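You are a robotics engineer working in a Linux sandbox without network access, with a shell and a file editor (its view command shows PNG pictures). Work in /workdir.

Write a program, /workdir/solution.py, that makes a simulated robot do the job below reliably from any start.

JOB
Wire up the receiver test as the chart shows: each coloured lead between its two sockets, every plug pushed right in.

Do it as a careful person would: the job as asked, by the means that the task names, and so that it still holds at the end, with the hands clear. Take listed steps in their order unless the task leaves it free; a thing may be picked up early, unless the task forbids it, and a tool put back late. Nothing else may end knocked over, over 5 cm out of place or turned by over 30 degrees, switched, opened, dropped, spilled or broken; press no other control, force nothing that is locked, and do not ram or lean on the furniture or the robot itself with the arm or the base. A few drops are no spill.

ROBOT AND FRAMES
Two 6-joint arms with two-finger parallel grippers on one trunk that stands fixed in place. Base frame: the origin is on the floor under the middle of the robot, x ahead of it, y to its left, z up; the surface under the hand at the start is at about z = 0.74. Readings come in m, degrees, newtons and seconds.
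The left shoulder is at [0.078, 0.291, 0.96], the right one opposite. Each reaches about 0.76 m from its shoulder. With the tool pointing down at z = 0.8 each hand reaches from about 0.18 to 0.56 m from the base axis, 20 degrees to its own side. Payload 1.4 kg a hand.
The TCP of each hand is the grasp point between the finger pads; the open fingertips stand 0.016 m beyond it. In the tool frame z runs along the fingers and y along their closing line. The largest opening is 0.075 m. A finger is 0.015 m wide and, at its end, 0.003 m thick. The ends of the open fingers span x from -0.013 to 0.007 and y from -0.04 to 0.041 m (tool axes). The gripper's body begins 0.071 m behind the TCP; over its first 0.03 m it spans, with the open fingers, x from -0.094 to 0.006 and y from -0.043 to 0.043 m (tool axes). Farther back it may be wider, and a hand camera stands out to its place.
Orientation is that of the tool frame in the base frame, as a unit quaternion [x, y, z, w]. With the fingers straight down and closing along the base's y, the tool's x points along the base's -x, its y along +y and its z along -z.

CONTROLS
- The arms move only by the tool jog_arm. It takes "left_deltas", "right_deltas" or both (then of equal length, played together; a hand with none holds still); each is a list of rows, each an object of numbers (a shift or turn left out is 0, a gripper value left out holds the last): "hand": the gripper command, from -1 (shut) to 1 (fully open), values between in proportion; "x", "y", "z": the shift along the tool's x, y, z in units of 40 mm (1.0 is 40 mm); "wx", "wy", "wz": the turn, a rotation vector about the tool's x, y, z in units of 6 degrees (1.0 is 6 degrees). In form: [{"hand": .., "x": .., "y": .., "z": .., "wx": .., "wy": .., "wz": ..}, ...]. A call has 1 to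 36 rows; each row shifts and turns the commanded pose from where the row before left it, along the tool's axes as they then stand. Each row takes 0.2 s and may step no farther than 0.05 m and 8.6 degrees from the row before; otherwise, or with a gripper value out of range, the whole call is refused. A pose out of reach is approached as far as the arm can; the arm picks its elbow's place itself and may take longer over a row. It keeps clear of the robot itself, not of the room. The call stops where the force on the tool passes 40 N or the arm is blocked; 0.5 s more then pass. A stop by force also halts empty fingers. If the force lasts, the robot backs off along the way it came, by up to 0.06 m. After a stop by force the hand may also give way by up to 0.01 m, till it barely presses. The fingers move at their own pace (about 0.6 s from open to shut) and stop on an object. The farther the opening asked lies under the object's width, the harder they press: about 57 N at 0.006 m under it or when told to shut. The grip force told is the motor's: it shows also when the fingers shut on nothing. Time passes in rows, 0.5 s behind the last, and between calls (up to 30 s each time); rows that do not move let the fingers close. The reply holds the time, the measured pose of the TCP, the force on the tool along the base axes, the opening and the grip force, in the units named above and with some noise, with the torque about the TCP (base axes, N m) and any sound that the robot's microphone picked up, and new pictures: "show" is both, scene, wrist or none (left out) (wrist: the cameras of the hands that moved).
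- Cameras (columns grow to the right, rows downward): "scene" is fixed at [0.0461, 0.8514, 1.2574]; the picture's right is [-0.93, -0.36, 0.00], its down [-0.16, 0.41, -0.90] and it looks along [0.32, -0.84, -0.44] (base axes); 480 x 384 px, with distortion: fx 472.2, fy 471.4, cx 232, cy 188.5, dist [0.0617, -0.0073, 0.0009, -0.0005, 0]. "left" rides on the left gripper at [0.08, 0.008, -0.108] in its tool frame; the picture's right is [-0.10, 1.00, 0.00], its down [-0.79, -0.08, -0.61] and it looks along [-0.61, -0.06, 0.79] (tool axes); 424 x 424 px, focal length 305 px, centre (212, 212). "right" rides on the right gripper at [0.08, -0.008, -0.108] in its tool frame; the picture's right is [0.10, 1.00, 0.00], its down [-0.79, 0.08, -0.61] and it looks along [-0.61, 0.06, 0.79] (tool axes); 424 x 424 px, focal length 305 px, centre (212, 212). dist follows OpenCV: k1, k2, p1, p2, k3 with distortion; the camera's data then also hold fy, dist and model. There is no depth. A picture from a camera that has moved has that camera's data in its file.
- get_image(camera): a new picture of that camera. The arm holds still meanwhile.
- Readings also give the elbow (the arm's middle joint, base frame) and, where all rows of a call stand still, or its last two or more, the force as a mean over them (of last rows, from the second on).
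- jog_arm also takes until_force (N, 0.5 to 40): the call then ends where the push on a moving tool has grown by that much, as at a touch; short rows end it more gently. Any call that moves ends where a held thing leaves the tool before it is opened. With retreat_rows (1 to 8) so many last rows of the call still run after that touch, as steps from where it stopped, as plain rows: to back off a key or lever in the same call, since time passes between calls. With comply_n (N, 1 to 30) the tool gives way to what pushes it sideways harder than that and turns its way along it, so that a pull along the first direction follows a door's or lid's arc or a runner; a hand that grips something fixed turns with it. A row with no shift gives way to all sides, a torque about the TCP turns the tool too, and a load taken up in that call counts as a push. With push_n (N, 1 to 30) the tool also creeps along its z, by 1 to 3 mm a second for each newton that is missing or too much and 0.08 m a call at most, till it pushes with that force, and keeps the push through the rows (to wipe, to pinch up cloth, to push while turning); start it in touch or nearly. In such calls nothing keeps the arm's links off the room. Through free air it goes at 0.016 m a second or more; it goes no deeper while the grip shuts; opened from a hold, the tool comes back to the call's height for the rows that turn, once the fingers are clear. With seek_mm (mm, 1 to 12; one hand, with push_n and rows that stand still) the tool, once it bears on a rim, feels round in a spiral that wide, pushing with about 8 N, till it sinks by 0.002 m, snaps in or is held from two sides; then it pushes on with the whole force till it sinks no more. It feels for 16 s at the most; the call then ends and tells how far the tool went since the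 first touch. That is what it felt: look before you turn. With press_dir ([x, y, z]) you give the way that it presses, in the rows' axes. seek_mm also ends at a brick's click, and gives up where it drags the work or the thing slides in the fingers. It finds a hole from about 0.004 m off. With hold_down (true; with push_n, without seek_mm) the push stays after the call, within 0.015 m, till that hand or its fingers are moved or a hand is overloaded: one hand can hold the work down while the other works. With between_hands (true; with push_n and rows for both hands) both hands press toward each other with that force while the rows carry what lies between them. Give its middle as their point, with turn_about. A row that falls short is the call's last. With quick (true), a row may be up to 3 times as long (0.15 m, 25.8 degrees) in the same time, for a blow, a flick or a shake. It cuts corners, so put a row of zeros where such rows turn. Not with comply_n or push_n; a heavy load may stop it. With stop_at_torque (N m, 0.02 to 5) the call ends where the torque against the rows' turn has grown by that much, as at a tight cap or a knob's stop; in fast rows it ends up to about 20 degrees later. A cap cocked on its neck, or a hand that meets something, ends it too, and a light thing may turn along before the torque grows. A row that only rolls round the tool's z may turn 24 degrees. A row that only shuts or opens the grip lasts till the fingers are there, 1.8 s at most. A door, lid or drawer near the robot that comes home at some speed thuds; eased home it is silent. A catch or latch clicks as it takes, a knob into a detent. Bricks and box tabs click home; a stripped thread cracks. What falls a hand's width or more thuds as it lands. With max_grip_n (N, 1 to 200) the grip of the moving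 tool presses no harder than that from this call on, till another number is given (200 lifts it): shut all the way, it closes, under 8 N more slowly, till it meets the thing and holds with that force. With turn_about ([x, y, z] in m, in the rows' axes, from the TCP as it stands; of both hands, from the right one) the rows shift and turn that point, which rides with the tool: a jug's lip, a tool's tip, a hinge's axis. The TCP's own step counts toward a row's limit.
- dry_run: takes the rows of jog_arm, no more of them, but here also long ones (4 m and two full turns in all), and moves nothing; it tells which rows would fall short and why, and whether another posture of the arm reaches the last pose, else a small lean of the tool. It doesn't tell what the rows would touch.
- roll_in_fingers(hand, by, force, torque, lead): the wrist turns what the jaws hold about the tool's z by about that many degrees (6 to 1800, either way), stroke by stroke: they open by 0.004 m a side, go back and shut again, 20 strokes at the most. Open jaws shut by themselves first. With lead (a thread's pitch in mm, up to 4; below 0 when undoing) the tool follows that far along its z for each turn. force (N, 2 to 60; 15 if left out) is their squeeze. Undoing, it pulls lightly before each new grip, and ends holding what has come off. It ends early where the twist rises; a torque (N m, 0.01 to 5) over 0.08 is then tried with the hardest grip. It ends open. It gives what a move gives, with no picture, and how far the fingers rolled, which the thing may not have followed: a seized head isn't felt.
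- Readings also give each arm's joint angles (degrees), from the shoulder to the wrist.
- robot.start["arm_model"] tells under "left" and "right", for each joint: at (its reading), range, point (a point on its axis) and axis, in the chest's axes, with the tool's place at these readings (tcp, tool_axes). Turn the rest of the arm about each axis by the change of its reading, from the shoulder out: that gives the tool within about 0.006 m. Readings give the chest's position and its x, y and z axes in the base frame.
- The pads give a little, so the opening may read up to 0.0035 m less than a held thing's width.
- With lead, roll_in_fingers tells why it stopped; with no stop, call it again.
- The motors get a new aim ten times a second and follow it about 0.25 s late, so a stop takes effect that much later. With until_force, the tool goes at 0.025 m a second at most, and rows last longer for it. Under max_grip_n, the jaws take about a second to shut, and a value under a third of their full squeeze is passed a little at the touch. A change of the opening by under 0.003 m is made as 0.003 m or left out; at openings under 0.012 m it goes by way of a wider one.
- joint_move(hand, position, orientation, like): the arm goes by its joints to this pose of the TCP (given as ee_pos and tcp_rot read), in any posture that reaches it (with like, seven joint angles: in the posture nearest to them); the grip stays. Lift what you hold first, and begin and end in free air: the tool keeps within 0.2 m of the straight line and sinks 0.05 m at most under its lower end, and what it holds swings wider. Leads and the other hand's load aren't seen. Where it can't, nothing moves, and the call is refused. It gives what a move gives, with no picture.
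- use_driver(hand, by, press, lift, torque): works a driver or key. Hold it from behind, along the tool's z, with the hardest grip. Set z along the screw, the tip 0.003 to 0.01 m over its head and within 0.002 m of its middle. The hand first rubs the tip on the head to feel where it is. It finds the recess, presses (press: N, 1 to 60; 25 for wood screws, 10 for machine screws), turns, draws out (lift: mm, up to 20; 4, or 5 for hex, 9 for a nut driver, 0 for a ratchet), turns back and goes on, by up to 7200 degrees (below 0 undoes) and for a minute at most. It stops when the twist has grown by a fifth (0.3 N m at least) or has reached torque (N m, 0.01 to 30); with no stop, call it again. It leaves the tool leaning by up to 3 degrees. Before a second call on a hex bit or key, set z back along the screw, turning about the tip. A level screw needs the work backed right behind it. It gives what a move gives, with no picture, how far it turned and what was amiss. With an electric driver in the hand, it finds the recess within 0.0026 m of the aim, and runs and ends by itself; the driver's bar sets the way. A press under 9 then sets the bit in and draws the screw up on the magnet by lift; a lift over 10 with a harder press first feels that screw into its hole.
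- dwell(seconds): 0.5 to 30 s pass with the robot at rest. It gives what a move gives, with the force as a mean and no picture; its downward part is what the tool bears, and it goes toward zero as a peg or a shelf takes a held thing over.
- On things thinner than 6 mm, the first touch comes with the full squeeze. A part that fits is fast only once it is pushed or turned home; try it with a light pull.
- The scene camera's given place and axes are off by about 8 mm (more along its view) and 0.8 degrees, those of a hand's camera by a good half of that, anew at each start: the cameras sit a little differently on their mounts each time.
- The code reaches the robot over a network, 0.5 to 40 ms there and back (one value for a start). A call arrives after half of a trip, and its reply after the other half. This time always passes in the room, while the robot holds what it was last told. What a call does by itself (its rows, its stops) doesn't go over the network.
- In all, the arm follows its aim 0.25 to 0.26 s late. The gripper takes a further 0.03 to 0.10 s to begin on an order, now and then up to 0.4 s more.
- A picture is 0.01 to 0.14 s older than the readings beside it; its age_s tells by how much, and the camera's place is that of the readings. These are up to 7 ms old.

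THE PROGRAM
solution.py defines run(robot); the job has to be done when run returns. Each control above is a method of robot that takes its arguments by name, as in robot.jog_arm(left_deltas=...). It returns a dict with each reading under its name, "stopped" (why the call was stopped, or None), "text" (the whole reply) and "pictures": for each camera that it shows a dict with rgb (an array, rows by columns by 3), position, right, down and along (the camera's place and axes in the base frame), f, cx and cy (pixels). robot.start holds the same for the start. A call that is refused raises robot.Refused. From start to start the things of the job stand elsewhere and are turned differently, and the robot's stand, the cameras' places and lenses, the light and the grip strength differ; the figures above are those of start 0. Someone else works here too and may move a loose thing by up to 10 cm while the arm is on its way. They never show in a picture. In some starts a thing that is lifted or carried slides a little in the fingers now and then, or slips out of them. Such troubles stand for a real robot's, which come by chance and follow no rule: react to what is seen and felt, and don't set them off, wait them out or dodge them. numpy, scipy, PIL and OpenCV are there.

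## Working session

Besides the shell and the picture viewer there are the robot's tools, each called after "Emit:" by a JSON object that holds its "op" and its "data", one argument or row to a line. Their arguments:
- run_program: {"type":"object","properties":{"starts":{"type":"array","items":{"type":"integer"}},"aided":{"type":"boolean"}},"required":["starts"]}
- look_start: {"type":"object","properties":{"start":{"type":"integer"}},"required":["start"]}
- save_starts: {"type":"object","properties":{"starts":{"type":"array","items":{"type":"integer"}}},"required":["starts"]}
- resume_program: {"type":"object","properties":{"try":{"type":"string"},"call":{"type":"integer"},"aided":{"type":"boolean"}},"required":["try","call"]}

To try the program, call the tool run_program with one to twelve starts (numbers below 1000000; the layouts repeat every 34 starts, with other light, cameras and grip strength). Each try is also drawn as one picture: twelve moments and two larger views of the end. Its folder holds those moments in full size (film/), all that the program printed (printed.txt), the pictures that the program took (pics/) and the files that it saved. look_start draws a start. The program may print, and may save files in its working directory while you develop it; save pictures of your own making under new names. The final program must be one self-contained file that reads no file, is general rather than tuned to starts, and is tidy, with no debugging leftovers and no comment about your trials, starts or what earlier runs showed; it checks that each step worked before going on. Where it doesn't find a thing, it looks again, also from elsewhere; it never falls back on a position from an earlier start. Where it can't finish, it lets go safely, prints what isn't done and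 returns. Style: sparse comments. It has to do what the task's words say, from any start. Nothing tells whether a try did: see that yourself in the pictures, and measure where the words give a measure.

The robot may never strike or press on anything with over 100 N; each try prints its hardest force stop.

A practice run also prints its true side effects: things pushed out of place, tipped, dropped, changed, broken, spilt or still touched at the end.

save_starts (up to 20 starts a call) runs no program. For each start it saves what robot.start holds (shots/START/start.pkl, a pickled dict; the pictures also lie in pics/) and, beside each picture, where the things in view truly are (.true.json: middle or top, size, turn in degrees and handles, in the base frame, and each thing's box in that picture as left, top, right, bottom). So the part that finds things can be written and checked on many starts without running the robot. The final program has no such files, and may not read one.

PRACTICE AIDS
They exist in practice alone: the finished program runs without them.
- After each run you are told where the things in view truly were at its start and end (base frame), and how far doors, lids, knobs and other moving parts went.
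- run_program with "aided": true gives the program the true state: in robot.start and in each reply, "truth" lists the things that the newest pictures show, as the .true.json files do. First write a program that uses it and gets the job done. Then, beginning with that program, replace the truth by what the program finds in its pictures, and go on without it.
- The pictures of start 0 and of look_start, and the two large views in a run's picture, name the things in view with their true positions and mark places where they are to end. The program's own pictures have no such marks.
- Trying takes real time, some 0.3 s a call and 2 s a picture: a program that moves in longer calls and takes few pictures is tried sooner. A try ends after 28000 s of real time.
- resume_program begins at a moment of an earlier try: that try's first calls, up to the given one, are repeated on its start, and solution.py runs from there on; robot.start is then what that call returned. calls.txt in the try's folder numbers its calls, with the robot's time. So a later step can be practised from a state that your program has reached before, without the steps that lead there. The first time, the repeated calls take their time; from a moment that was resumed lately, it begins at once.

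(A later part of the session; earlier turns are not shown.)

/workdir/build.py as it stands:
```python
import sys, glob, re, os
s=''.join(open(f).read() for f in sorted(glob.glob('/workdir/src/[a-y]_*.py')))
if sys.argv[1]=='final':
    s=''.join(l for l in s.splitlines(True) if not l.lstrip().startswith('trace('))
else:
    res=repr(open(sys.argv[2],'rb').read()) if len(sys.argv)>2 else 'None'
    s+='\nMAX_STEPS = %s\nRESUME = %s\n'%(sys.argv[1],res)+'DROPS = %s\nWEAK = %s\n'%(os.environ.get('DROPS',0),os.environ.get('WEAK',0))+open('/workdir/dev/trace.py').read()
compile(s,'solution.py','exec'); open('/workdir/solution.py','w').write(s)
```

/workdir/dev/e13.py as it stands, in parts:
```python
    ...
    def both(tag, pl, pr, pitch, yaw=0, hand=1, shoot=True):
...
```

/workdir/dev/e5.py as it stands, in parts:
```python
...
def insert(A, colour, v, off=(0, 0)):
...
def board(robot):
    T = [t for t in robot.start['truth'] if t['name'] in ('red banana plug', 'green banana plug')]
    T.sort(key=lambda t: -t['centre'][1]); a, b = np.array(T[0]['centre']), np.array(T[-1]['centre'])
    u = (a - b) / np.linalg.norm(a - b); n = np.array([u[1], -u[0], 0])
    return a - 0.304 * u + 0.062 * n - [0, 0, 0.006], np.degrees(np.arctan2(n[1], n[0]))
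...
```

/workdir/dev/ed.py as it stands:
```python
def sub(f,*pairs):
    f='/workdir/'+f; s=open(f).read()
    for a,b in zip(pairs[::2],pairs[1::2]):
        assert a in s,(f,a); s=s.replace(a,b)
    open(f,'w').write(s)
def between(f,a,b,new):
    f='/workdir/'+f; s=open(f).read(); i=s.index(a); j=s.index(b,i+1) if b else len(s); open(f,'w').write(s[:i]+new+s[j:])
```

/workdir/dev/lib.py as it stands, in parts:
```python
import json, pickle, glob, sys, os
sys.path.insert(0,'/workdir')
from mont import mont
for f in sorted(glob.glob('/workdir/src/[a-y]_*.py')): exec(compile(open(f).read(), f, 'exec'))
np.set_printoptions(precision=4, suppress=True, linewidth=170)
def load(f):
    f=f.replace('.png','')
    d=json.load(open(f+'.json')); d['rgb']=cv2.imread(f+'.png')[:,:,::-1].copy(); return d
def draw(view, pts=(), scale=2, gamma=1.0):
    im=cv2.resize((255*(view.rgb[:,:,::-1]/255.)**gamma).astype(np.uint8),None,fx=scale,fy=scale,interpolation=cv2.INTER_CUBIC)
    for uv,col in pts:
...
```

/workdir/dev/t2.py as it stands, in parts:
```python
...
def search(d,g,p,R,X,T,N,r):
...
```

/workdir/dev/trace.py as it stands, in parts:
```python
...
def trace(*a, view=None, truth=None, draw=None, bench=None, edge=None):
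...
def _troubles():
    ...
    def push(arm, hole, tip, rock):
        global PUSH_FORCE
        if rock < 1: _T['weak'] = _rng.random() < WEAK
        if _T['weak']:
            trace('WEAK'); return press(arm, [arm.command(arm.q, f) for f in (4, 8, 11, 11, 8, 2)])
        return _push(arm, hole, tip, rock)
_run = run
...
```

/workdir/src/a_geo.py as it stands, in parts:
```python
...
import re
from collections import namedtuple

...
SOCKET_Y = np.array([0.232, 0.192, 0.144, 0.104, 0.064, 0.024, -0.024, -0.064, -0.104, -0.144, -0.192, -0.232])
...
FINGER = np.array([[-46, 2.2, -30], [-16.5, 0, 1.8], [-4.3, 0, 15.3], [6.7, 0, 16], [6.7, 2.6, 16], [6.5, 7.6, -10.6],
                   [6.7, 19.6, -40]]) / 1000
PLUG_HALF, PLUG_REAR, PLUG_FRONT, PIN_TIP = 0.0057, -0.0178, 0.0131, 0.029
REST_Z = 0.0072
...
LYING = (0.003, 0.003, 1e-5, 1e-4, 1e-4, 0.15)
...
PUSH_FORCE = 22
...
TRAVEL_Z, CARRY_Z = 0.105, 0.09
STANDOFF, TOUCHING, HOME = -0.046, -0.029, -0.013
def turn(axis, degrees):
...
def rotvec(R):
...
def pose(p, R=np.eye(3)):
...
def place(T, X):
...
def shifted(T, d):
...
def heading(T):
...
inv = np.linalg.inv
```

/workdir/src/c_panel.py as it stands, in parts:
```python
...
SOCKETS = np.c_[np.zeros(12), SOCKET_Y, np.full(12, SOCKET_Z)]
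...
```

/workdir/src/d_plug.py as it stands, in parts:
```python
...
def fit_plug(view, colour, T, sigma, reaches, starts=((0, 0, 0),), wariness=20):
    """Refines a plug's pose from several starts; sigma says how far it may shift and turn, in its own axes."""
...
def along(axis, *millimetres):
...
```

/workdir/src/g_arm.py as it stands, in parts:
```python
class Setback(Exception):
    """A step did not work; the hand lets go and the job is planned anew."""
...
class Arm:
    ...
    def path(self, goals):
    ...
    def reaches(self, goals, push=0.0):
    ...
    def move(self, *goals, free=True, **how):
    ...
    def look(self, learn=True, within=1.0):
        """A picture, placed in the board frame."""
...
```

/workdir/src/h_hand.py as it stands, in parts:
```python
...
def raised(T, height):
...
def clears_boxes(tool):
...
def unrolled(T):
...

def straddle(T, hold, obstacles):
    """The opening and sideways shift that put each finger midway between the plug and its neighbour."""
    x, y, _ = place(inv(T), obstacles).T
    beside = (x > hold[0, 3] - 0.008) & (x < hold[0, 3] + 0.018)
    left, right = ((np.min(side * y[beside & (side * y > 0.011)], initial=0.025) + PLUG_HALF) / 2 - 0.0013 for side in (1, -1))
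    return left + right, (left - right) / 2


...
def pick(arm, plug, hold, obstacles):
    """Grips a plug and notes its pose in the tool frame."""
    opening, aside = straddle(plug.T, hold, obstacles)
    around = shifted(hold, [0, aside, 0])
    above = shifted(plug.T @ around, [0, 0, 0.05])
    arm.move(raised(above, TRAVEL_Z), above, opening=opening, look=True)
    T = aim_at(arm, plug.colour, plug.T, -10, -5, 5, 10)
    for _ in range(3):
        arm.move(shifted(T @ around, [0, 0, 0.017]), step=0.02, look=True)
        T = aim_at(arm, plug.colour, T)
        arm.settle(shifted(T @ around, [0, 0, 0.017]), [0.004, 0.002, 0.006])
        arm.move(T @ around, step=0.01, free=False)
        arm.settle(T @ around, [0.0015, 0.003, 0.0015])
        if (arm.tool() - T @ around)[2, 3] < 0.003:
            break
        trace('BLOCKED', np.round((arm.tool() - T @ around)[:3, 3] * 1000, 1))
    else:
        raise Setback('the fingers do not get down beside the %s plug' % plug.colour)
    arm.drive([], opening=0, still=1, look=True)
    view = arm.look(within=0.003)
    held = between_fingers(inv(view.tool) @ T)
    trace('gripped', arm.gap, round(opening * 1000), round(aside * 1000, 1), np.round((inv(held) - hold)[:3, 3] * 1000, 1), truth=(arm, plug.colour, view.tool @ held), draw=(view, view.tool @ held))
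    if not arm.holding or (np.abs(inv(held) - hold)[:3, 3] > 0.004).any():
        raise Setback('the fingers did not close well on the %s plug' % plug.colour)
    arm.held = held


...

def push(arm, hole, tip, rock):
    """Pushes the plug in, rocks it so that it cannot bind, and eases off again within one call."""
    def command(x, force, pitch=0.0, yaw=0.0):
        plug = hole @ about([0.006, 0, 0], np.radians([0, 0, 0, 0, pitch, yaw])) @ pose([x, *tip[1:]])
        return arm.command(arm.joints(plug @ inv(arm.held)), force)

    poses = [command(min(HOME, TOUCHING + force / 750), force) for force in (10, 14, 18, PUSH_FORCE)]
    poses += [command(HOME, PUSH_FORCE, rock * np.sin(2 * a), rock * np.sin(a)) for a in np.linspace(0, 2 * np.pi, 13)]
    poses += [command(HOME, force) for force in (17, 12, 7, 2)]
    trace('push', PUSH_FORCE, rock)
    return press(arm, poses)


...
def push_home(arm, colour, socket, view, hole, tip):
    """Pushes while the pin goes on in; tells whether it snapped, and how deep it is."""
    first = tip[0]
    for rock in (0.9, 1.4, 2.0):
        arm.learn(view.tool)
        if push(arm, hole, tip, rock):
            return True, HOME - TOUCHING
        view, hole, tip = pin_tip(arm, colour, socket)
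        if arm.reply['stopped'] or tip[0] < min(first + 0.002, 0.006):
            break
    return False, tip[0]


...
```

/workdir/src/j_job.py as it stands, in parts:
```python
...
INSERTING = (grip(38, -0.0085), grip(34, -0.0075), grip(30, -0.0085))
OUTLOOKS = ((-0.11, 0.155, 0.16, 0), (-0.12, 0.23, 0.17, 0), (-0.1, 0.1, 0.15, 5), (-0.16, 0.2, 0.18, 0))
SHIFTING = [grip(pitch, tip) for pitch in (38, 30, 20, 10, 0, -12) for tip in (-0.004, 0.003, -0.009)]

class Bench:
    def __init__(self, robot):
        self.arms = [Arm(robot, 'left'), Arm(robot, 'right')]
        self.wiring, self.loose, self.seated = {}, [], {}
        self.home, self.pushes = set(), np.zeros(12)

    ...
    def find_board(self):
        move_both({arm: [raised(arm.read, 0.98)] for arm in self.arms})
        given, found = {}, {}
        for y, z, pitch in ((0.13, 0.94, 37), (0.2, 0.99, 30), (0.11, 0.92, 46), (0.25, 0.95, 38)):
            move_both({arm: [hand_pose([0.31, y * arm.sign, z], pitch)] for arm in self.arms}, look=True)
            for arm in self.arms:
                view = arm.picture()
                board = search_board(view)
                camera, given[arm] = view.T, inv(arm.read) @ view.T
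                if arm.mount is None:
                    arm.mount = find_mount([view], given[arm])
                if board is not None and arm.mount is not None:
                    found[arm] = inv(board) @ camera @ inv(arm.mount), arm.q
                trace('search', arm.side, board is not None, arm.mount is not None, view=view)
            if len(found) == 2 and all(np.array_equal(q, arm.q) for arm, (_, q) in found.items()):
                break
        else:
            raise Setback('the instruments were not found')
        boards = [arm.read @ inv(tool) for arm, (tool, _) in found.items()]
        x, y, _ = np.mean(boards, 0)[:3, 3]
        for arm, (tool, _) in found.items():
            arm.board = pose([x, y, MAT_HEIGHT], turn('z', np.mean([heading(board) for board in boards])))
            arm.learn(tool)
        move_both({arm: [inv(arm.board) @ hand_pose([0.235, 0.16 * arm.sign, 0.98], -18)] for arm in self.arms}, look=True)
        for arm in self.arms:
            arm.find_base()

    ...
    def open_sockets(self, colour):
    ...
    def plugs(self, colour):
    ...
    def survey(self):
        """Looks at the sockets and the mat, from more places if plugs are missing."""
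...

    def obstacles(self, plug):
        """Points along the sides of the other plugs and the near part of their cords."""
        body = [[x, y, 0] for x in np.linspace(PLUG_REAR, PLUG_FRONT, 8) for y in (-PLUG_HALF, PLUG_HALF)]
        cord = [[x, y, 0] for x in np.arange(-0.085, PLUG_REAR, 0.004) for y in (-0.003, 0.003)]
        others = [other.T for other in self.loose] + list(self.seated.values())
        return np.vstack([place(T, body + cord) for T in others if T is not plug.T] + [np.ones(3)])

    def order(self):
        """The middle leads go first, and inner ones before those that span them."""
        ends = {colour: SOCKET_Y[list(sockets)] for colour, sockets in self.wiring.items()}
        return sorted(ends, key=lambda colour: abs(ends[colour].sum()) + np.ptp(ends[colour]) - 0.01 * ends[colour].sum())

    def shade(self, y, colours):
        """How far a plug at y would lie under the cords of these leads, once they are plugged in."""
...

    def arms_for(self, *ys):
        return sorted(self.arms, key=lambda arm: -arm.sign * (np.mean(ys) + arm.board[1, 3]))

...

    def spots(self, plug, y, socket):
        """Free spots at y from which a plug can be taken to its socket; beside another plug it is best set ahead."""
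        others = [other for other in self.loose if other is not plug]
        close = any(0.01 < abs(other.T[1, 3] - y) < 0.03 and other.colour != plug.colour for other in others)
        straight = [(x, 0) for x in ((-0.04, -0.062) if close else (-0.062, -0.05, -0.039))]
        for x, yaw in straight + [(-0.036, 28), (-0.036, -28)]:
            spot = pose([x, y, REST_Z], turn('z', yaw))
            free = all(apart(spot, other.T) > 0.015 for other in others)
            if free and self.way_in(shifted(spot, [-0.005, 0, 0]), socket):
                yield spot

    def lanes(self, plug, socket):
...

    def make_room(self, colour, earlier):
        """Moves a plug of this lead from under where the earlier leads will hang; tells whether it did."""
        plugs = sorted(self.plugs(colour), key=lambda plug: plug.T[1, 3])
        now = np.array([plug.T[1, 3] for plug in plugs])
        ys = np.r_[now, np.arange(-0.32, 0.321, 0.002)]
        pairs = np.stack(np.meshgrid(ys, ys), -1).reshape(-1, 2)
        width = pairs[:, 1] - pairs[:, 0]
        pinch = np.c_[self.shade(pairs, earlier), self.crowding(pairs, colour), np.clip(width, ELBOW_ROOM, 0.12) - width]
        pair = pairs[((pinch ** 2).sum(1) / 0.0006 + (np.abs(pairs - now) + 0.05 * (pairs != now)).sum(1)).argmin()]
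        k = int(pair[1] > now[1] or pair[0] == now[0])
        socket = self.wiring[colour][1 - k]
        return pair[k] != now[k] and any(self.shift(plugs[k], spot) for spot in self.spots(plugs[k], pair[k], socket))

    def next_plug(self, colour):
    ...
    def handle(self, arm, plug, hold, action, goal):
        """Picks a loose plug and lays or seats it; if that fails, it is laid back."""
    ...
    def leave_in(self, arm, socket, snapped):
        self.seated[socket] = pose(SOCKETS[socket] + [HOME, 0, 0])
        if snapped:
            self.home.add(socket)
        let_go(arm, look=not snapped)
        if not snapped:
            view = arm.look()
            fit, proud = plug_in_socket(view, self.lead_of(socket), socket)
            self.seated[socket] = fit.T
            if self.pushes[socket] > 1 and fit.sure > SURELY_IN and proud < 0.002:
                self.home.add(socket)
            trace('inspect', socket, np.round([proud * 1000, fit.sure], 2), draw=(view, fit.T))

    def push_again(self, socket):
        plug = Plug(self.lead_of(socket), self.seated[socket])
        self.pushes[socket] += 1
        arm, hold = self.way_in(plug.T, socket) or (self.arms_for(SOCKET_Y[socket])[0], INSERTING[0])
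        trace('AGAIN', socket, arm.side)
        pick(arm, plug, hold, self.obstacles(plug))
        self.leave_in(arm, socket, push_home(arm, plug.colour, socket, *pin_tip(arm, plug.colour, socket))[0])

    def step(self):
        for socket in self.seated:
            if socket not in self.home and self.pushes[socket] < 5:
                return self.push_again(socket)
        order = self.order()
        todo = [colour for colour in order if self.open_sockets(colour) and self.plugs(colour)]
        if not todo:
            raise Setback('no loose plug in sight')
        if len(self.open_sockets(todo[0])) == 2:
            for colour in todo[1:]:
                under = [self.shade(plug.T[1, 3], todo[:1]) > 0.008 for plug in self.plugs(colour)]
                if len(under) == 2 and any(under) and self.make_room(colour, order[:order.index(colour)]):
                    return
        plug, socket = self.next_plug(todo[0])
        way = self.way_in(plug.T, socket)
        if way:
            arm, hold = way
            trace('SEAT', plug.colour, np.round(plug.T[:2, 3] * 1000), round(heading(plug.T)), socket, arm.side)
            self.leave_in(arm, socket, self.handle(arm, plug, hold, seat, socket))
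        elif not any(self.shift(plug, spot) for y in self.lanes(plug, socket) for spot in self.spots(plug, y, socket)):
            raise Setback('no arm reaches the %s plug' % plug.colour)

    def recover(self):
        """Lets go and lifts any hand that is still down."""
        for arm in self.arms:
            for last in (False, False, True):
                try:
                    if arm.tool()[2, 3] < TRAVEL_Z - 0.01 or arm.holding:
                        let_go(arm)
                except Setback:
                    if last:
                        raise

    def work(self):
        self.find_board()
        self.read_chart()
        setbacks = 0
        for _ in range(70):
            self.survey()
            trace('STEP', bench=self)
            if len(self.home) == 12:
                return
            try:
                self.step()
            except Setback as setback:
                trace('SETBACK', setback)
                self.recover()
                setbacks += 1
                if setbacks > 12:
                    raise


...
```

```bash
cd /workdir; st(){ sed -n "/ STEP $2\$/,/ STEP $(($2+1))\$/p" runs/$1/log.txt | grep -v -e ' dry ' -e ' lag ' -e both -e sockets -e survey | cut -c1-170 | tr -s ' ' | head -${3:-16}; }; declare -f st > dev/st.sh; st 028_start113 16 8; echo; st 028_start110 5 12; echo; st 028_start104 8 14; echo; st 028_start106 24 16; head -8 runs/028_start106/log.txt | cut -c1-250
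```

```text
 243 336.3 STEP 16
 245 336.3 SEAT white [ -52. -244.] -4 9 right
 246 337.7 move right [ -67. -243. 71.] off [1.5 0.1 0.7] None
 246 337.7 look right True [-1. -0.7 1.7] [0.6 0.5 0.4] #114
 246 337.7 plug [ -57.1 -244.6 10.1] [-0. 0. -3.4] [0.88 0.7 0.05] [-5. -1. 2.9]
 247 338.7 move right [ -72. -244. 41.] off [ 2.4 -0.9 -0.2] None
 247 338.7 look right True [0.4 0.2 0.3] [ 0. 0. -0.1] #115
 247 338.7 plug [ -57.1 -244.6 9.7] [-0. 0. -3.6] [0.7 0.25 0.06] [-0. -0. -0.4]

 79 109.3 STEP 5
 81 109.3 SEAT yellow [-63. 136.] 0 4 left
 82 111.1 move left [-80. 138. 71.] off [-1.9 -0.6 -2.4] None
 82 111.1 look left True [-1.3 1.9 -1.4] [ 0.2 -0.2 -0.2] #41
 82 111.1 plug [-57.5 135.8 2.8] [-0. 0. -0.4] [0.75 0.93 0.09] [ 5. 0.2 -4.4] | true-est [-5.3 0.2 4.2] 90
 83 112.2 move left [-75. 138. 33.] off [-2.3 -0.9 -0.2] None
 83 112.2 look left True [ 0.9 -0. -0.1] [ 0. -0.1 0.1] #42
 83 112.2 plug [-57.5 135.9 3.4] [-0. -0. -0.6] [0.72 0.86 0.09] [-0. 0.1 0.6] | true-est [-5.3 0.1 3.6] 90
 84 113.2 move left [-75. 138. 17.] off [-0.8 -0.2 1. ] None
 85 114.1 look left True [-0.2 -1.9 -0.1] [0.1 0. 0.1] #43
 85 114.1 gripped 0.0109 23 2.4 [-0.8 0. 1.1] | true-est [-5.3 0. 3.6] 90
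 86 116.7 move left [-64. 64. 67.] off [-1.8 -0.2 -1.9] None

 123 180.0 STEP 8
 125 180.0 SEAT green [ -58. -188.] -41 5 left
 126 183.2 move left [ -71. -176. 71.] off [ 2.2 -0.5 3.3] None
 126 183.2 look left True [-0.6 1.2 -3. ] [0.5 0.6 0.4] #57
 126 183.2 plug [ -57.7 -188. 6.1] [ -0. 0. -40.6] [0.87 0.94 0.12] [-0. -0.3 -1.1] | true-est [ 0.9 -1. 0.9] 90
 127 184.3 move left [ -71. -177. 37.] off [ 0.1 -0.2 -0.1] None
 127 184.3 look left True [ 0.5 0.9 -0.7] [-0. -0.3 0.3] #58
 127 184.3 plug [ -57.7 -188. 5.6] [ -0. 0. -41.5] [0.7 0.88 0.11] [ 0. -0.1 -0.4] | true-est [ 0.9 -1. 1.4] 90
 128 185.3 move left [ -71. -177. 19.] off [-1.4 0.9 -1.1] None
 129 186.1 settle [ 1.1 -1.1 0.3]
 130 187.0 look left True [-1.7 -2. -0.5] [ 0.1 -0.2 0.3] #59
 130 187.0 gripped 0.0108 28 0.0 [4.2 0. 1.1] | true-est [ 1.9 -1.7 2.4] 91
 130 187.0 SETBACK the fingers did not close well on the green plug
 133 190.5 move left [ -70. -183. 105.] off [-0.9 1.2 -7. ] None

 394 536.9 STEP 24
 398 536.9 SHIFT red [-61. 300.] [-39. 204.] left 0
 399 538.8 move left [-67. 297. 71.] off [ 2. -2.6 -0.7] None
 399 538.8 look left True [ 1. -8.7 1.8] [ 0.2 -0.4 1.4] #182
 399 538.8 plug [-56.7 301.2 6.4] [-0. 0. 23.5] [0.62 0.91 0.17] [ 5. -0.3 -0.8] | true-est [-2.5 2.8 1.6] 90
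 400 539.9 move left [-62. 299. 37.] off [ 0.1 -1. -0.4] None
 400 539.9 look left True [ 0. -0.2 0.7] [ 0.1 -0. 0.3] #183
 400 539.9 plug [-56.6 301.2 5.6] [ 0. 0. 23.3] [0.55 0.82 0.15] [ 0. -0.1 -0.8] | true-est [-2.5 2.8 2.4] 90
 401 540.9 move left [-62. 299. 19.] off [ 1.5 0.4 -1.6] None
 402 541.6 settle [ 1.1 -0.4 -2.1]
 403 542.5 settle [-3.6 0.2 -1.7]
 404 543.2 settle [4.1 1.2 2.1]
 405 544.1 look left False [-0. 0. 0.] [ 0. -0. -0.] #184
 405 544.1 gripped 0.0106 28 0.0 [5.7 0. 2.9] | true-est [-1.9 3.8 2.4] 91
 405 544.1 SETBACK the fingers did not close well on the red plug
 408 547.9 move left [-54. 301. 105.] off [3.4 0.5 1.5] None
   1    0.7 both None
   1    0.7    lag left [ 0.02 -0.02  0.02 -0.   -0.    0.02] [ 0.01 -0.01  0.01 -0.   -0.    0.01]
   1    0.7    lag right [ 0.01  0.02 -0.02  0.01  0.    0.01] [ 0.    0.01 -0.01  0.    0.    0.  ]
   2    2.3 both None
   2    2.3    lag left [ 0.32  0.15 -0.01  0.27  0.55  0.38] [0.14 0.05 0.   0.11 0.22 0.16]
   2    2.3    lag right [ 0.18 -0.44  0.55  0.2   0.06  0.24] [ 0.08 -0.17  0.21  0.08  0.02  0.1 ]
   2    2.3 search left True True #1
   2    2.3 search right True True #2
```

```bash
cd /workdir; . dev/st.sh; st 028_start106 32 14; echo; st 028_start110 9 14; grep -A3 'STEP 32$' -B4 runs/028_start106/log.txt | grep survey; grep -B4 'STEP 9$' runs/028_start110/log.txt | grep survey
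```

```text
 528 752.2 STEP 32
 530 752.2 SEAT blue [ -45. -106.] 42 8 right
 531 754.6 move right [ -58. -118. 71.] off [ 2.2 2.9 -1.3] None
 531 754.6 look right True [ 0.9 -3.7 -1.2] [-0.2 0.3 0.2] #243
 531 754.6 plug [ -45.4 -106. 6.7] [-0. 0. 44.8] [0.25 0.68 0.18] [ 0. 0.5 -0.5] | true-est [3.7 0.7 1.3] 90
 532 755.7 move right [ -58. -118. 37.] off [3. 3.5 4.5] None
 532 755.7 look right True [ 0.7 -0.3 0.3] [ 0. -0.1 0.2] #244
 532 755.7 plug [ -45.5 -105.9 6.5] [-0. -0. 46.5] [0.28 0.84 0.2 ] [-0. 0.1 -0.1] | true-est [3.8 0.6 1.5] 90
 533 756.6 settle [3. 1.8 3.2]
 534 757.3 settle [3.1 1.4 2.8]
 535 758.3 move right [ -57. -118. 20.] off [ 5.6 7.3 11.7] None
 535 758.3 BLOCKED [ 5.6 7.3 11.7]
 536 759.2 move right [ -57. -118. 37.] off [4.5 4.6 2.8] None
 536 759.2 look right True [-1.8 1.9 -0.8] [-0.1 0.1 0.2] #245

 151 236.0 STEP 9
 153 236.0 SEAT green [-48. -69.] 9 7 left
 154 238.6 move left [-66. -68. 71.] off [ 3.3 1.2 -2.3] None
 154 238.6 look left True [ 0.5 -0.1 -2.4] [0.3 0.4 0.5] #78
 154 238.6 plug [-47.8 -70.2 6. ] [-0. 0. 10.3] [0.68 0.91 0.08] [-0. -0.8 -1.2] | true-est [0.8 0.9 2. ] 86
 155 239.7 move left [-65. -70. 36.] off [ 3.9 1.5 -0.6] None
 155 239.7 look left True [0.4 0.1 0.1] [-0.1 0.1 -0.1] #79
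 155 239.7 plug [-47.8 -70.4 5.8] [-0. 0. 8.8] [0.52 0.83 0.09] [ 0. -0.2 -0.2] | true-est [0.8 1.1 2.2] 86
 156 240.4 settle [-2.4 0.6 -5.4]
 157 241.2 settle [ 0.1 1.4 -4.6]
 158 242.5 move left [-65. -70. 19.] off [ 3.5 -2.8 9.3] None
 159 243.2 settle [ 3.4 -2.7 8.8]
 159 243.2 BLOCKED [ 3.4 -2.7 8.8]
 160 244.2 move left [-65. -70. 36.] off [ 0.8 -0.4 -5.4] None
 527  749.8 survey False blu -45,-106,42
 150  232.7 survey False red -64,304,0 red -64,246,0 bla -46,112,-8 bla -61,88,9 gre -48,-69,9 blu -63,-86,-10 blu -41,-111,7 gre -60,-189,-26 whi -64,-246,-1 whi -63,-304,0
```

```bash
cd /workdir; python3 dev/show.py 028_start106 a.png 3 1.5 242 243 244 crop=90,0,330,260;  python3 dev/show.py 028_start110 b.png 3 1.5 77 78 79 crop=90,0,330,260; python3 -c "
import cv2,numpy as np
cv2.imwrite('v/a.png',np.vstack([cv2.imread('v/a.png'),cv2.imread('v/b.png')]))"
```

```text
(no output)
```

View /workdir/v/a.png

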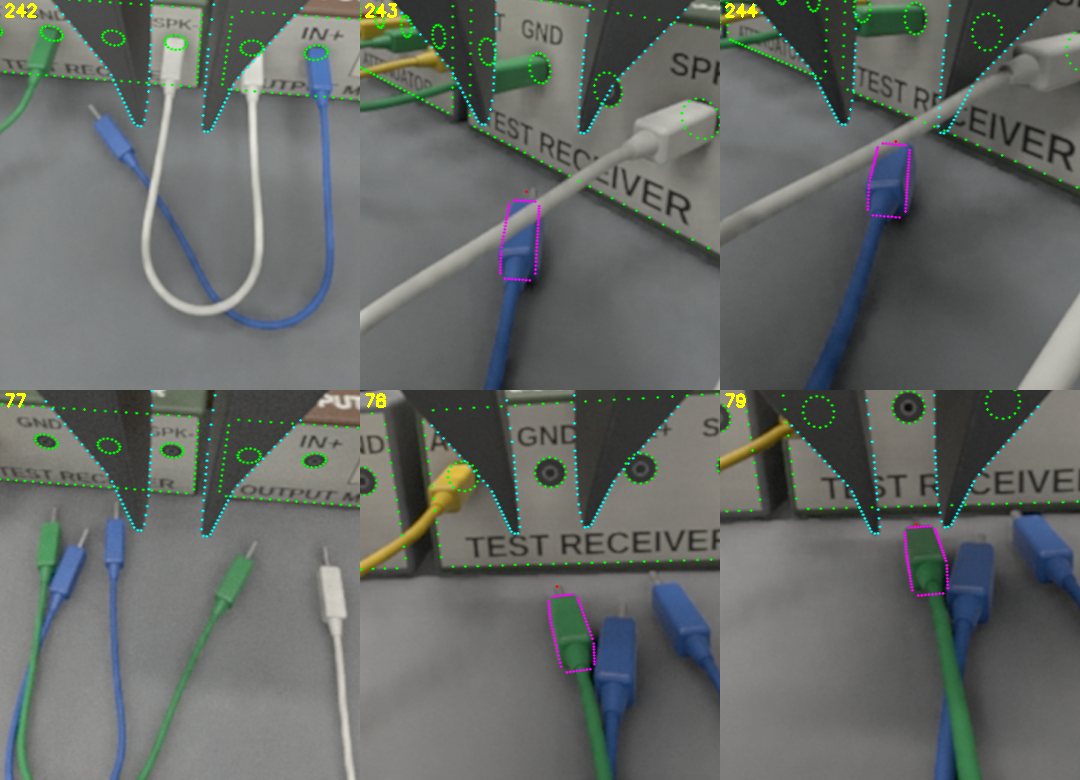

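```bash
cd /workdir; cat > dev/t35.py <<'E'
import sys,re; sys.path.insert(0,'dev')
from lib import *
def pts(T,cord):
    body=[[x,y,z] for x in np.linspace(PLUG_REAR,PLUG_FRONT,8) for y in(-PLUG_HALF,PLUG_HALF) for z in (-0.003,PLUG_HALF)]
    boot=[[x,y,0.002] for x in np.arange(cord,PLUG_REAR,0.004) for y in(-.003,.003)]
    return place(T,body+boot)
def room(T,hold,obs):
    x,y,z=place(inv(T@hold),obs).T
    front=np.interp(z,FINGER[:3,2],FINGER[:3,0]); 
    thick=0.0022+np.interp(z,FINGER[:3:-1,2],FINGER[:3:-1,1]-0.0022)*np.clip((x-front)/(0.0067-front),0,1)
    b=(z<0.018)&(z>-0.06)&(x>front-0.002)&(x<0.009)
    return [np.min((s*y-thick)[b&(s*y>0)],initial=0.0224) for s in(1,-1)]
rows=[]
for run in sorted(glob.glob('runs/02[268]_*')):
    if 'start38' in run: continue
    parts=open(run+'/log.txt').read().split(' STEP ')
    for k,(pre,st) in enumerate(zip(parts,parts[1:]),1):
        m=re.search(r' SEAT (\w+) \[\s*(\S+)\s+(\S+?)\s*\]',st)
        if not m or ' plug [' not in st: continue
        sv=re.findall(r' survey \w+(.*)',pre)[-1].split(); S=pickle.load(open(run+'/state%02d.pkl'%k,'rb'))
        L=[[float(x) for x in c.split(',')] for c in sv[1::2]]; L=[pose([x/1000,y/1000,REST_Z],turn('z',h)) for x,y,h in L]
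        me=min(L,key=lambda T:np.hypot(T[0,3]*1000-float(m[2]),T[1,3]*1000-float(m[3])))
        sl=[min(room(me,INSERTING[0],np.vstack([pts(T,c) for T in L+list(S['seated'].values()) if T is not me]+[np.ones(3)])))-PLUG_HALF for c in(-0.03,-0.06,-0.085)]
        rows.append((np.array(sl)*1000,st.count('BLOCKED'),run[5:],k,m[1],round(heading(me))))
rows.sort(key=lambda r:r[0][0])
for r in rows[:32]: print(np.round(r[0],1),*r[1:])
print('...'); 
for r in rows[32:]:
    if r[1]: print(np.round(r[0],1),*r[1:])
A=np.array([r[0] for r in rows]); print(len(rows),(A<2).sum(0),(A<4).sum(0))
E
python3 dev/t35.py
```

```text
[-3.7 -3.7 -3.7] 3 028_start110 10 green 7
[-2.9 -2.9 -2.9] 3 028_start110 9 green 9
[-2.3 -2.3 -2.3] 0 028_start110 11 green 7
[-0.9 -1.6 -2. ] 0 028_start106 6 yellow 19
[0.6 0.6 0.6] 0 026_start72 7 yellow 4
[2.2 2.2 2.2] 0 026_start79 11 green -7
[2.4 2.4 2.4] 0 026_start79 8 yellow 6
[2.5 2.5 2.5] 0 026_start86 8 green -7
[2.9 2.9 2.9] 0 026_start68 6 yellow 8
[3.3 3.3 3.3] 0 022_start64 9 black -6
[3.5 3.5 3.5] 0 022_start41 8 green -3
[3.6 3.6 3.6] 0 028_start113 6 yellow 6
[3.7 3.7 3.7] 0 022_start34 6 yellow 7
[4.5 4.5 2.9] 0 022_start56 20 blue 9
[4.6 4.6 4.6] 0 028_start113 10 green -4
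[5.3 5.3 5.3] 0 022_start56 6 yellow 10
[5.3 5.3 5.3] 0 022_start52 10 black -6
[5.3 5.3 5.3] 0 026_start72 10 green -4
[5.6 5.6 5.6] 0 026_start68 9 green -7
[5.9 5.9 5.9] 0 028_start110 12 green 12
[5.9 5.9 5.9] 0 022_start52 8 green -6
[6. 6. 6.] 0 026_start72 14 black -22
[6.1 6.1 6.1] 0 022_start45 9 green -7
[6.2 6.2 6.2] 0 022_start45 14 black -20
[ 6.2  6.2 -0.6] 0 022_start41 17 blue 6
[6.3 6.3 6.3] 0 022_start45 6 yellow 10
[ 6.3  6.3 -1.7] 0 026_start87 15 blue 7
[6.4 6.4 6.4] 0 022_start34 9 green -4
[6.6 3.7 4.5] 0 026_start86 5 yellow 3
[6.6 6.6 6.6] 0 026_start87 9 black -7
[ 6.6  5.4 -3.6] 0 022_start43 15 blue 7
[6.8 6.8 6.8] 0 022_start34 10 green -10
...
[  9.  -19.3 -23.6] 3 028_start106 34 blue 42
[  9.2 -18.9 -24.1] 2 028_start106 36 blue 41
[  9.6 -18.6 -24.3] 3 028_start106 35 blue 41
[10.   2.4 -6.6] 1 022_start59 17 blue 9
[ 11.  -17.4 -25.1] 3 028_start106 33 blue 42
[ 11.5 -16.9 -24.7] 3 028_start106 32 blue 42
[ 12.4 -13.5 -14.1] 3 022_start45 25 blue 36
[ 13.  -12.7 -13.3] 3 026_start79 23 blue 37
[ 16.7  -1.5 -12.3] 1 022_start64 18 blue 44
290 [ 5 34 53] [13 46 63]
```

```bash
cd /workdir; . dev/st.sh; grep -h -A3 -B1 'TEXT.*out of reach' runs/028_*/log.txt | cut -c1-260 | tr -s ' '; st 028_start106 23 30 | tail -14;  st 028_start106 25 30 | head -14
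```

```text
 2 2.3 search right True True #2
 3 5.2 TEXT left hand out of reach, approached as far as the arm can: row 8 (row 8: joint 4 at its end (1 is at the shoulder); short by 0.004 m and 3.0 degrees)
 3 5.2 both a pose is out of reach
 3 5.2 look left True [ 7.4 0.7 -5.1] [-0.2 -0.2 -0.1] #3
 3 5.2 base left 179.0 True true x 166.1
--
 389 528.5 TEXT heard: snap
 391 530.7 TEXT left hand out of reach, approached as far as the arm can: row 1 (row 1: the arm can't take that pose from this posture; short by 0.0 m and 3.0 degrees)
 392 531.8 move left [-38. 234. 117.] off [11.9 -2. 3.3] None
 392 531.8 RESYNC left [-0.5 -2.4 3.1 -1. -0.2 -0.3]
 392 531.8 lag left [-0.49 -2.39 3.14 -0.97 -0.23 -0.3 ] [ 0.24 -0.55 0.05 0.02 0.05 0.62]
 387 523.0 move left [-62. 232. 67.] off [ 1.1 -1. -1.2] None
 387 523.0 look left True [-0.3 -0.2 -1.3] [ 0. -0.1 0.3] #178
 387 523.0 held [ 0. -0. 0.2] [0.52 0.8 0.13] | true-est [ 3.2 -0.2 1.3] 90
 388 525.5 look left True [-1.8 0.7 -0.7] [0.1 0.6 0.2] #179
 388 525.5 tip [ 2.7 -0.2 0.1] drift [ 0.7 -4. ] [0.4 1. 0.2] | true-est [ 3.4 -0. 1.4] 89
 388 525.5 push 22 0.9
 389 528.5 STOPPED stopped in row 12 (left hand): the arm was blocked; the commanded pose is now the measured one
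 389 528.5 TEXT heard: snap
 391 530.7 TEXT left hand out of reach, approached as far as the arm can: row 1 (row 1: the arm can't take that pose from this posture; short by 0.0 m and 3.0 degrees)
 392 531.8 move left [-38. 234. 117.] off [11.9 -2. 3.3] None
 392 531.8 RESYNC left [-0.5 -2.4 3.1 -1. -0.2 -0.3]
 393 533.7 look left True [ 5.6 2.1 -1.7] [-0.6 -0.3 0.1] #180
 393 533.7 look right True [-0.2 0.5 -0. ] [-0. -0.1 0. ] #181
 394 536.9 STEP 24
 410 553.1 STEP 25
 412 553.1 AGAIN 0 left
 413 554.7 move left [-37. 230. 115.] off [ 2.4 -2. 1.5] None
 413 554.7 look left True [ 2.5 -4.2 2.7] [0.3 0.4 2. ] #187
 413 554.7 plug [-14.7 232.2 53.1] [ 6.9 -0.1 0.9] [0.65 0.93 0.13] [5. 0.3 1.1] | true-est [-2.4 1.2 -0.1] 90
 414 556.0 move left [-32. 232. 84.] off [-1.4 0.6 -1.1] None
 414 556.0 look left True [-4.2 0.6 0.9] [ 0.2 0.5 -2.6] #188
 414 556.0 plug [-14.7 232.1 51.2] [ 0. -0.1 -2.6] [0.75 0.9 0.11] [-0. -0.1 -1.9] | true-est [-2.4 1.3 1.8] 90
 415 557.0 settle [-1.8 -0.4 -3.3]
 416 558.1 move left [-32. 233. 65.] off [-0. 1.5 -2.2] None
 417 558.9 settle [-1.4 -0.9 -3.1]
 418 559.6 settle [-0.7 0.3 -0.6]
 419 560.5 look left True [-0.1 0.7 0.1] [-0.1 -0.2 -0.1] #189
 419 560.5 gripped 0.0109 28 0.0 [-0.6 0. -0.1] | true-est [-2.4 0.6 1.8] 90
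```

```bash
cd /workdir; cat > /tmp/e.py <<'E'
import sys; sys.path.insert(0,'/workdir/dev')
from ed import *
between('src/h_hand.py','def straddle','    for _ in range(3):\n        arm.move(shifted(T @ around','''def finger_room(tool, obstacles):
    """How far out from the middle each finger's inner face may stand without touching the obstacles."""
    x, y, z = place(inv(tool), obstacles).T
    front, back = np.interp(z, FINGER[:3, 2], FINGER[:3, 0]), np.interp(z, FINGER[:3:-1, 2], FINGER[:3:-1, 1])
    thick = 0.0022 + (back - 0.0022) * np.clip((x - front) / (0.0067 - front), 0, 1)
    beside = (z < 0.018) & (z > -0.06) & (x > front - 0.002) & (x < 0.009)
    return np.array([np.min((side * y - thick)[beside & (side * y > 0)], initial=0.0224) for side in (1, -1)])


def aim_at(view, colour, T):
    """The plug's pose as the hand's camera sees it now."""
    fit = fit_plug(view, colour, T, (0.0002, 0.003, 0.003, 0.003, 0.005, 0.1), (6, 4, 3, 2, 1.5))
    trace('plug', np.round(fit.T[:3, 3] * 1000, 1), np.round(np.degrees(rotvec(fit.T[:3, :3])), 1), np.round(fit[1:], 2), np.round((inv(T) @ fit.T)[:3, 3] * 1000, 1), truth=(None, colour, fit.T), draw=(view, fit.T))
    if fit.edges < 0.2 or fit.sure < 0.55:
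        raise Setback('the %s plug is not where it was' % colour)
    return unrolled(fit.T)


def pick(arm, plug, hold, obstacles):
    """Grips a plug, each finger going down midway between it and its neighbour, and notes how it is held."""
    left, right = np.maximum(0.008, (finger_room(plug.T @ hold, obstacles) + PLUG_HALF) / 2)
    around = shifted(hold, [0, (left - right) / 2, 0])
    above = shifted(plug.T @ around, [0, 0, 0.05])
    arm.move(raised(above, TRAVEL_Z), above, opening=left + right, look=True)
    view = arm.look()
    T = fit_plug(view, plug.colour, plug.T, LYING, (6, 4, 3, 2, 1.5), along('x', 0, -9, 9)).T
    trace('recheck', np.round((inv(plug.T) @ T)[:3, 3] * 1000, 1))
    T = aim_at(view, plug.colour, T if np.linalg.norm((T - plug.T)[:3, 3]) > 0.0065 else plug.T)
''')
sub('src/h_hand.py','T = aim_at(arm, plug.colour, T)','T = aim_at(arm.look(), plug.colour, T)','[0.0015, 0.003, 0.0015])','[0.002, 0.003, 0.002])',
'round(opening * 1000), round(aside * 1000, 1)','np.round([left * 1000, right * 1000]).astype(int).tolist().__repr__().strip("[]")',
'def push(arm, hole, tip, rock):','def push(arm, hole, tip, most, rock):','for force in (10, 14, 18, PUSH_FORCE)]','for force in (10, 14, 18, most)]','command(HOME, PUSH_FORCE, rock','command(HOME, most, rock',
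"trace('push', PUSH_FORCE, rock)","trace('push', most, rock, round(np.linalg.norm((poses[4] - command(HOME, 0))[:3, 3]), 3), round(np.degrees(np.linalg.norm(rotvec(poses[4][:3, :3] @ command(HOME, 0)[:3, :3].T))), 1))",
'for rock in (0.9, 1.4, 2.0):','for most, rock in ((PUSH_FORCE - 1.5, 1.0), (PUSH_FORCE, 1.4), (PUSH_FORCE, 2.0)):','push(arm, hole, tip, rock):\n            return True','push(arm, hole, tip, most, rock):\n            return True')
sub('dev/trace.py','def push(arm, hole, tip, rock):','def push(arm, hole, tip, most, rock):','if rock < 1:','if rock < 1.2:','_push(arm, hole, tip, rock)','_push(arm, hole, tip, most, rock)')
sub('src/j_job.py','[0.235, 0.16 * arm.sign, 0.98], -18)','[0.235, 0.16 * arm.sign, 0.95], -16)','for tip in (-0.004, 0.003, -0.009)]','for tip in (-0.004, 0.003, -0.009, 0.009)]',
'self.home, self.pushes = set(), np.zeros(12)','self.home, self.pushes, self.tries = set(), Counter(), Counter()')
sub('src/a_geo.py','from collections import namedtuple','from collections import Counter, namedtuple')
between('src/j_job.py','    def obstacles','    def order','''    def obstacles(self, plug):
        """Points on the other plugs and the near part of their cords."""
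        body = itertools.product(np.linspace(PLUG_REAR, PLUG_FRONT, 8), (-PLUG_HALF, PLUG_HALF), (-0.003, PLUG_HALF))
        cord = itertools.product(np.arange(-0.06, PLUG_REAR, 0.004), (-0.003, 0.003), [0.002])
        points, others = [*body, *cord], [other.T for other in self.loose] + list(self.seated.values())
        return np.vstack([place(T, points) for T in others if T is not plug.T] + [np.ones(3)])

''')
between('src/j_job.py','    def arms_for','    def spots','''    def stubborn(self, plug):
        """Every few tries, a plug is tried with the other arm and without regard for room."""
        return self.tries[plug.colour] % 4 == 2

    def arms_for(self, plug, y):
        middle = (plug.T[1, 3] + y) / 2
        return sorted(self.arms, key=lambda arm: -arm.sign * (middle + arm.board[1, 3]), reverse=self.stubborn(plug))

    def can_pick(self, arm, plug, goal):
        roomy = self.stubborn(plug) or finger_room(goal, self.obstacles(plug)).min() > PLUG_HALF - 0.001
        return roomy and clears_boxes(goal) and arm.reaches([raised(goal, TRAVEL_Z), shifted(goal, [-0.003, 0, -0.002])])

    def way_in(self, plug, T, socket):
        """An arm and a grip that take a plug from T into the socket, or None."""
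        for hold, arm in itertools.product(INSERTING, self.arms_for(plug, SOCKET_Y[socket])):
            goals = [pose(SOCKETS[socket] + d) @ hold for d in ([TOUCHING - 0.004, 0, 0.03], [HOME + 0.005, 0, 0])]
            if self.can_pick(arm, plug, T @ hold) and arm.reaches(goals, PUSH_FORCE + 2):
                return arm, hold
        return None

    def shift(self, plug, spot):
        """Lays a plug at another spot of the mat; tells whether an arm could reach both."""
        for hold, arm in itertools.product(SHIFTING, self.arms_for(plug, spot[1, 3])):
            rests = [shifted(spot, [0, 0, 0.0004 * tilt]) @ pose([0, 0, 0], turn('y', -tilt)) @ hold for tilt in (0, 8, 16)]
            rest = next(filter(clears_boxes, rests), rests[0])
            if self.can_pick(arm, plug, plug.T @ hold) and self.can_pick(arm, plug, rest):
                trace('SHIFT', plug.colour, np.round(plug.T[:2, 3] * 1000), round(heading(plug.T)), np.round(spot[:2, 3] * 1000), round(heading(spot)), arm.side, 'p%.0f' % np.degrees(np.arcsin(hold[0, 2])))
                self.handle(arm, plug, hold, lay, rest)
                return True
        return False

''')
sub('src/j_job.py','self.way_in(shifted(spot, [-0.005, 0, 0]), socket)','self.way_in(plug, shifted(spot, [-0.005, 0, 0]), socket)',
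'self.way_in(plug.T, socket) or (self.arms_for(SOCKET_Y[socket])[0]','self.way_in(plug, plug.T, socket) or (self.arms_for(plug, SOCKET_Y[socket])[0]',
"        self.seated[socket] = pose(SOCKETS[socket] + [HOME, 0, 0])\n","        self.seated[socket] = pose(SOCKETS[socket] + [HOME, 0, 0])\n        self.tries.clear()\n")
between('src/j_job.py','    def step','    def recover','''    def bring_in(self, colour):
        """Seats a plug of this lead, or first lays it where it can be taken for that."""
        plug, socket = self.next_plug(colour)
        way = self.tries[colour] % 4 < 3 and self.way_in(plug, plug.T, socket)
        if way:
            arm, hold = way
            trace('SEAT', plug.colour, np.round(plug.T[:2, 3] * 1000), round(heading(plug.T)), socket, arm.side, 'p%.0f' % np.degrees(np.arcsin(hold[0, 2])))
            self.leave_in(arm, socket, self.handle(arm, plug, hold, seat, socket))
        elif not any(self.shift(plug, spot) for y in self.lanes(plug, socket) for spot in self.spots(plug, y, socket)):
            raise Setback('no arm reaches the %s plug' % colour)

    def prepare(self, colour, later):
        """Clears the mat under where this lead will hang; tells whether a plug was moved."""
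        for other in later:
            under = [self.shade(plug.T[1, 3], [colour]) > 0.008 for plug in self.plugs(other)]
            if len(under) == 2 and any(under) and self.moves[other] < 4 and self.make_room(other):
                return True
        return False

    def step(self):
        """Does the next thing; tells whether there was one."""
        for socket in self.seated:
            if socket not in self.home and self.pushes[socket] < 6:
                self.push_again(socket)
                return True
        todo = [colour for colour in self.order() if self.plugs(colour) and self.tries[colour] < 10]
        if not todo:
            return False
        colour, *later = todo
        if len(self.open_sockets(colour)) < 2 or not self.prepare(colour, later):
            try:
                self.bring_in(colour)
            finally:
                self.tries[colour] += 1
        return True

''')
sub('src/j_job.py',"""        self.tries.clear()
""","","""            self.leave_in(arm, socket, self.handle(arm, plug, hold, seat, socket))
""","""            self.leave_in(arm, socket, self.handle(arm, plug, hold, seat, socket))
            self.tries = Counter({colour: -1})
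""",'self.home, self.pushes, self.tries = set(), Counter(), Counter()','self.home, self.pushes, self.tries, self.moves = set(), Counter(), Counter(), Counter()',
'def make_room(self, colour, earlier):','def make_room(self, colour):',"""        plugs = sorted(self.plugs(colour), key=lambda plug: plug.T[1, 3])
        now""","""        plugs, order = sorted(self.plugs(colour), key=lambda plug: plug.T[1, 3]), self.order()
        earlier = order[:order.index(colour)]
        self.moves[colour] += 1
        now""")
between('src/j_job.py','        setbacks = 0','def run','''        idle = 0
        for _ in range(100):
            self.survey()
            trace('STEP', bench=self)
            if len(self.home) == 12:
                return
            try:
                idle = 0 if self.step() else idle + 1
            except Setback as setback:
                trace('SETBACK', setback)
                self.recover()
            if idle > 2:
                return


''')
E
python3 /tmp/e.py; sed -i 's/cur+=. g(%s).%.,.\.join/cur+=" g(%s)"%",".join/' dev/sm.sh; python3 build.py 60
```

```text
(no output)
```

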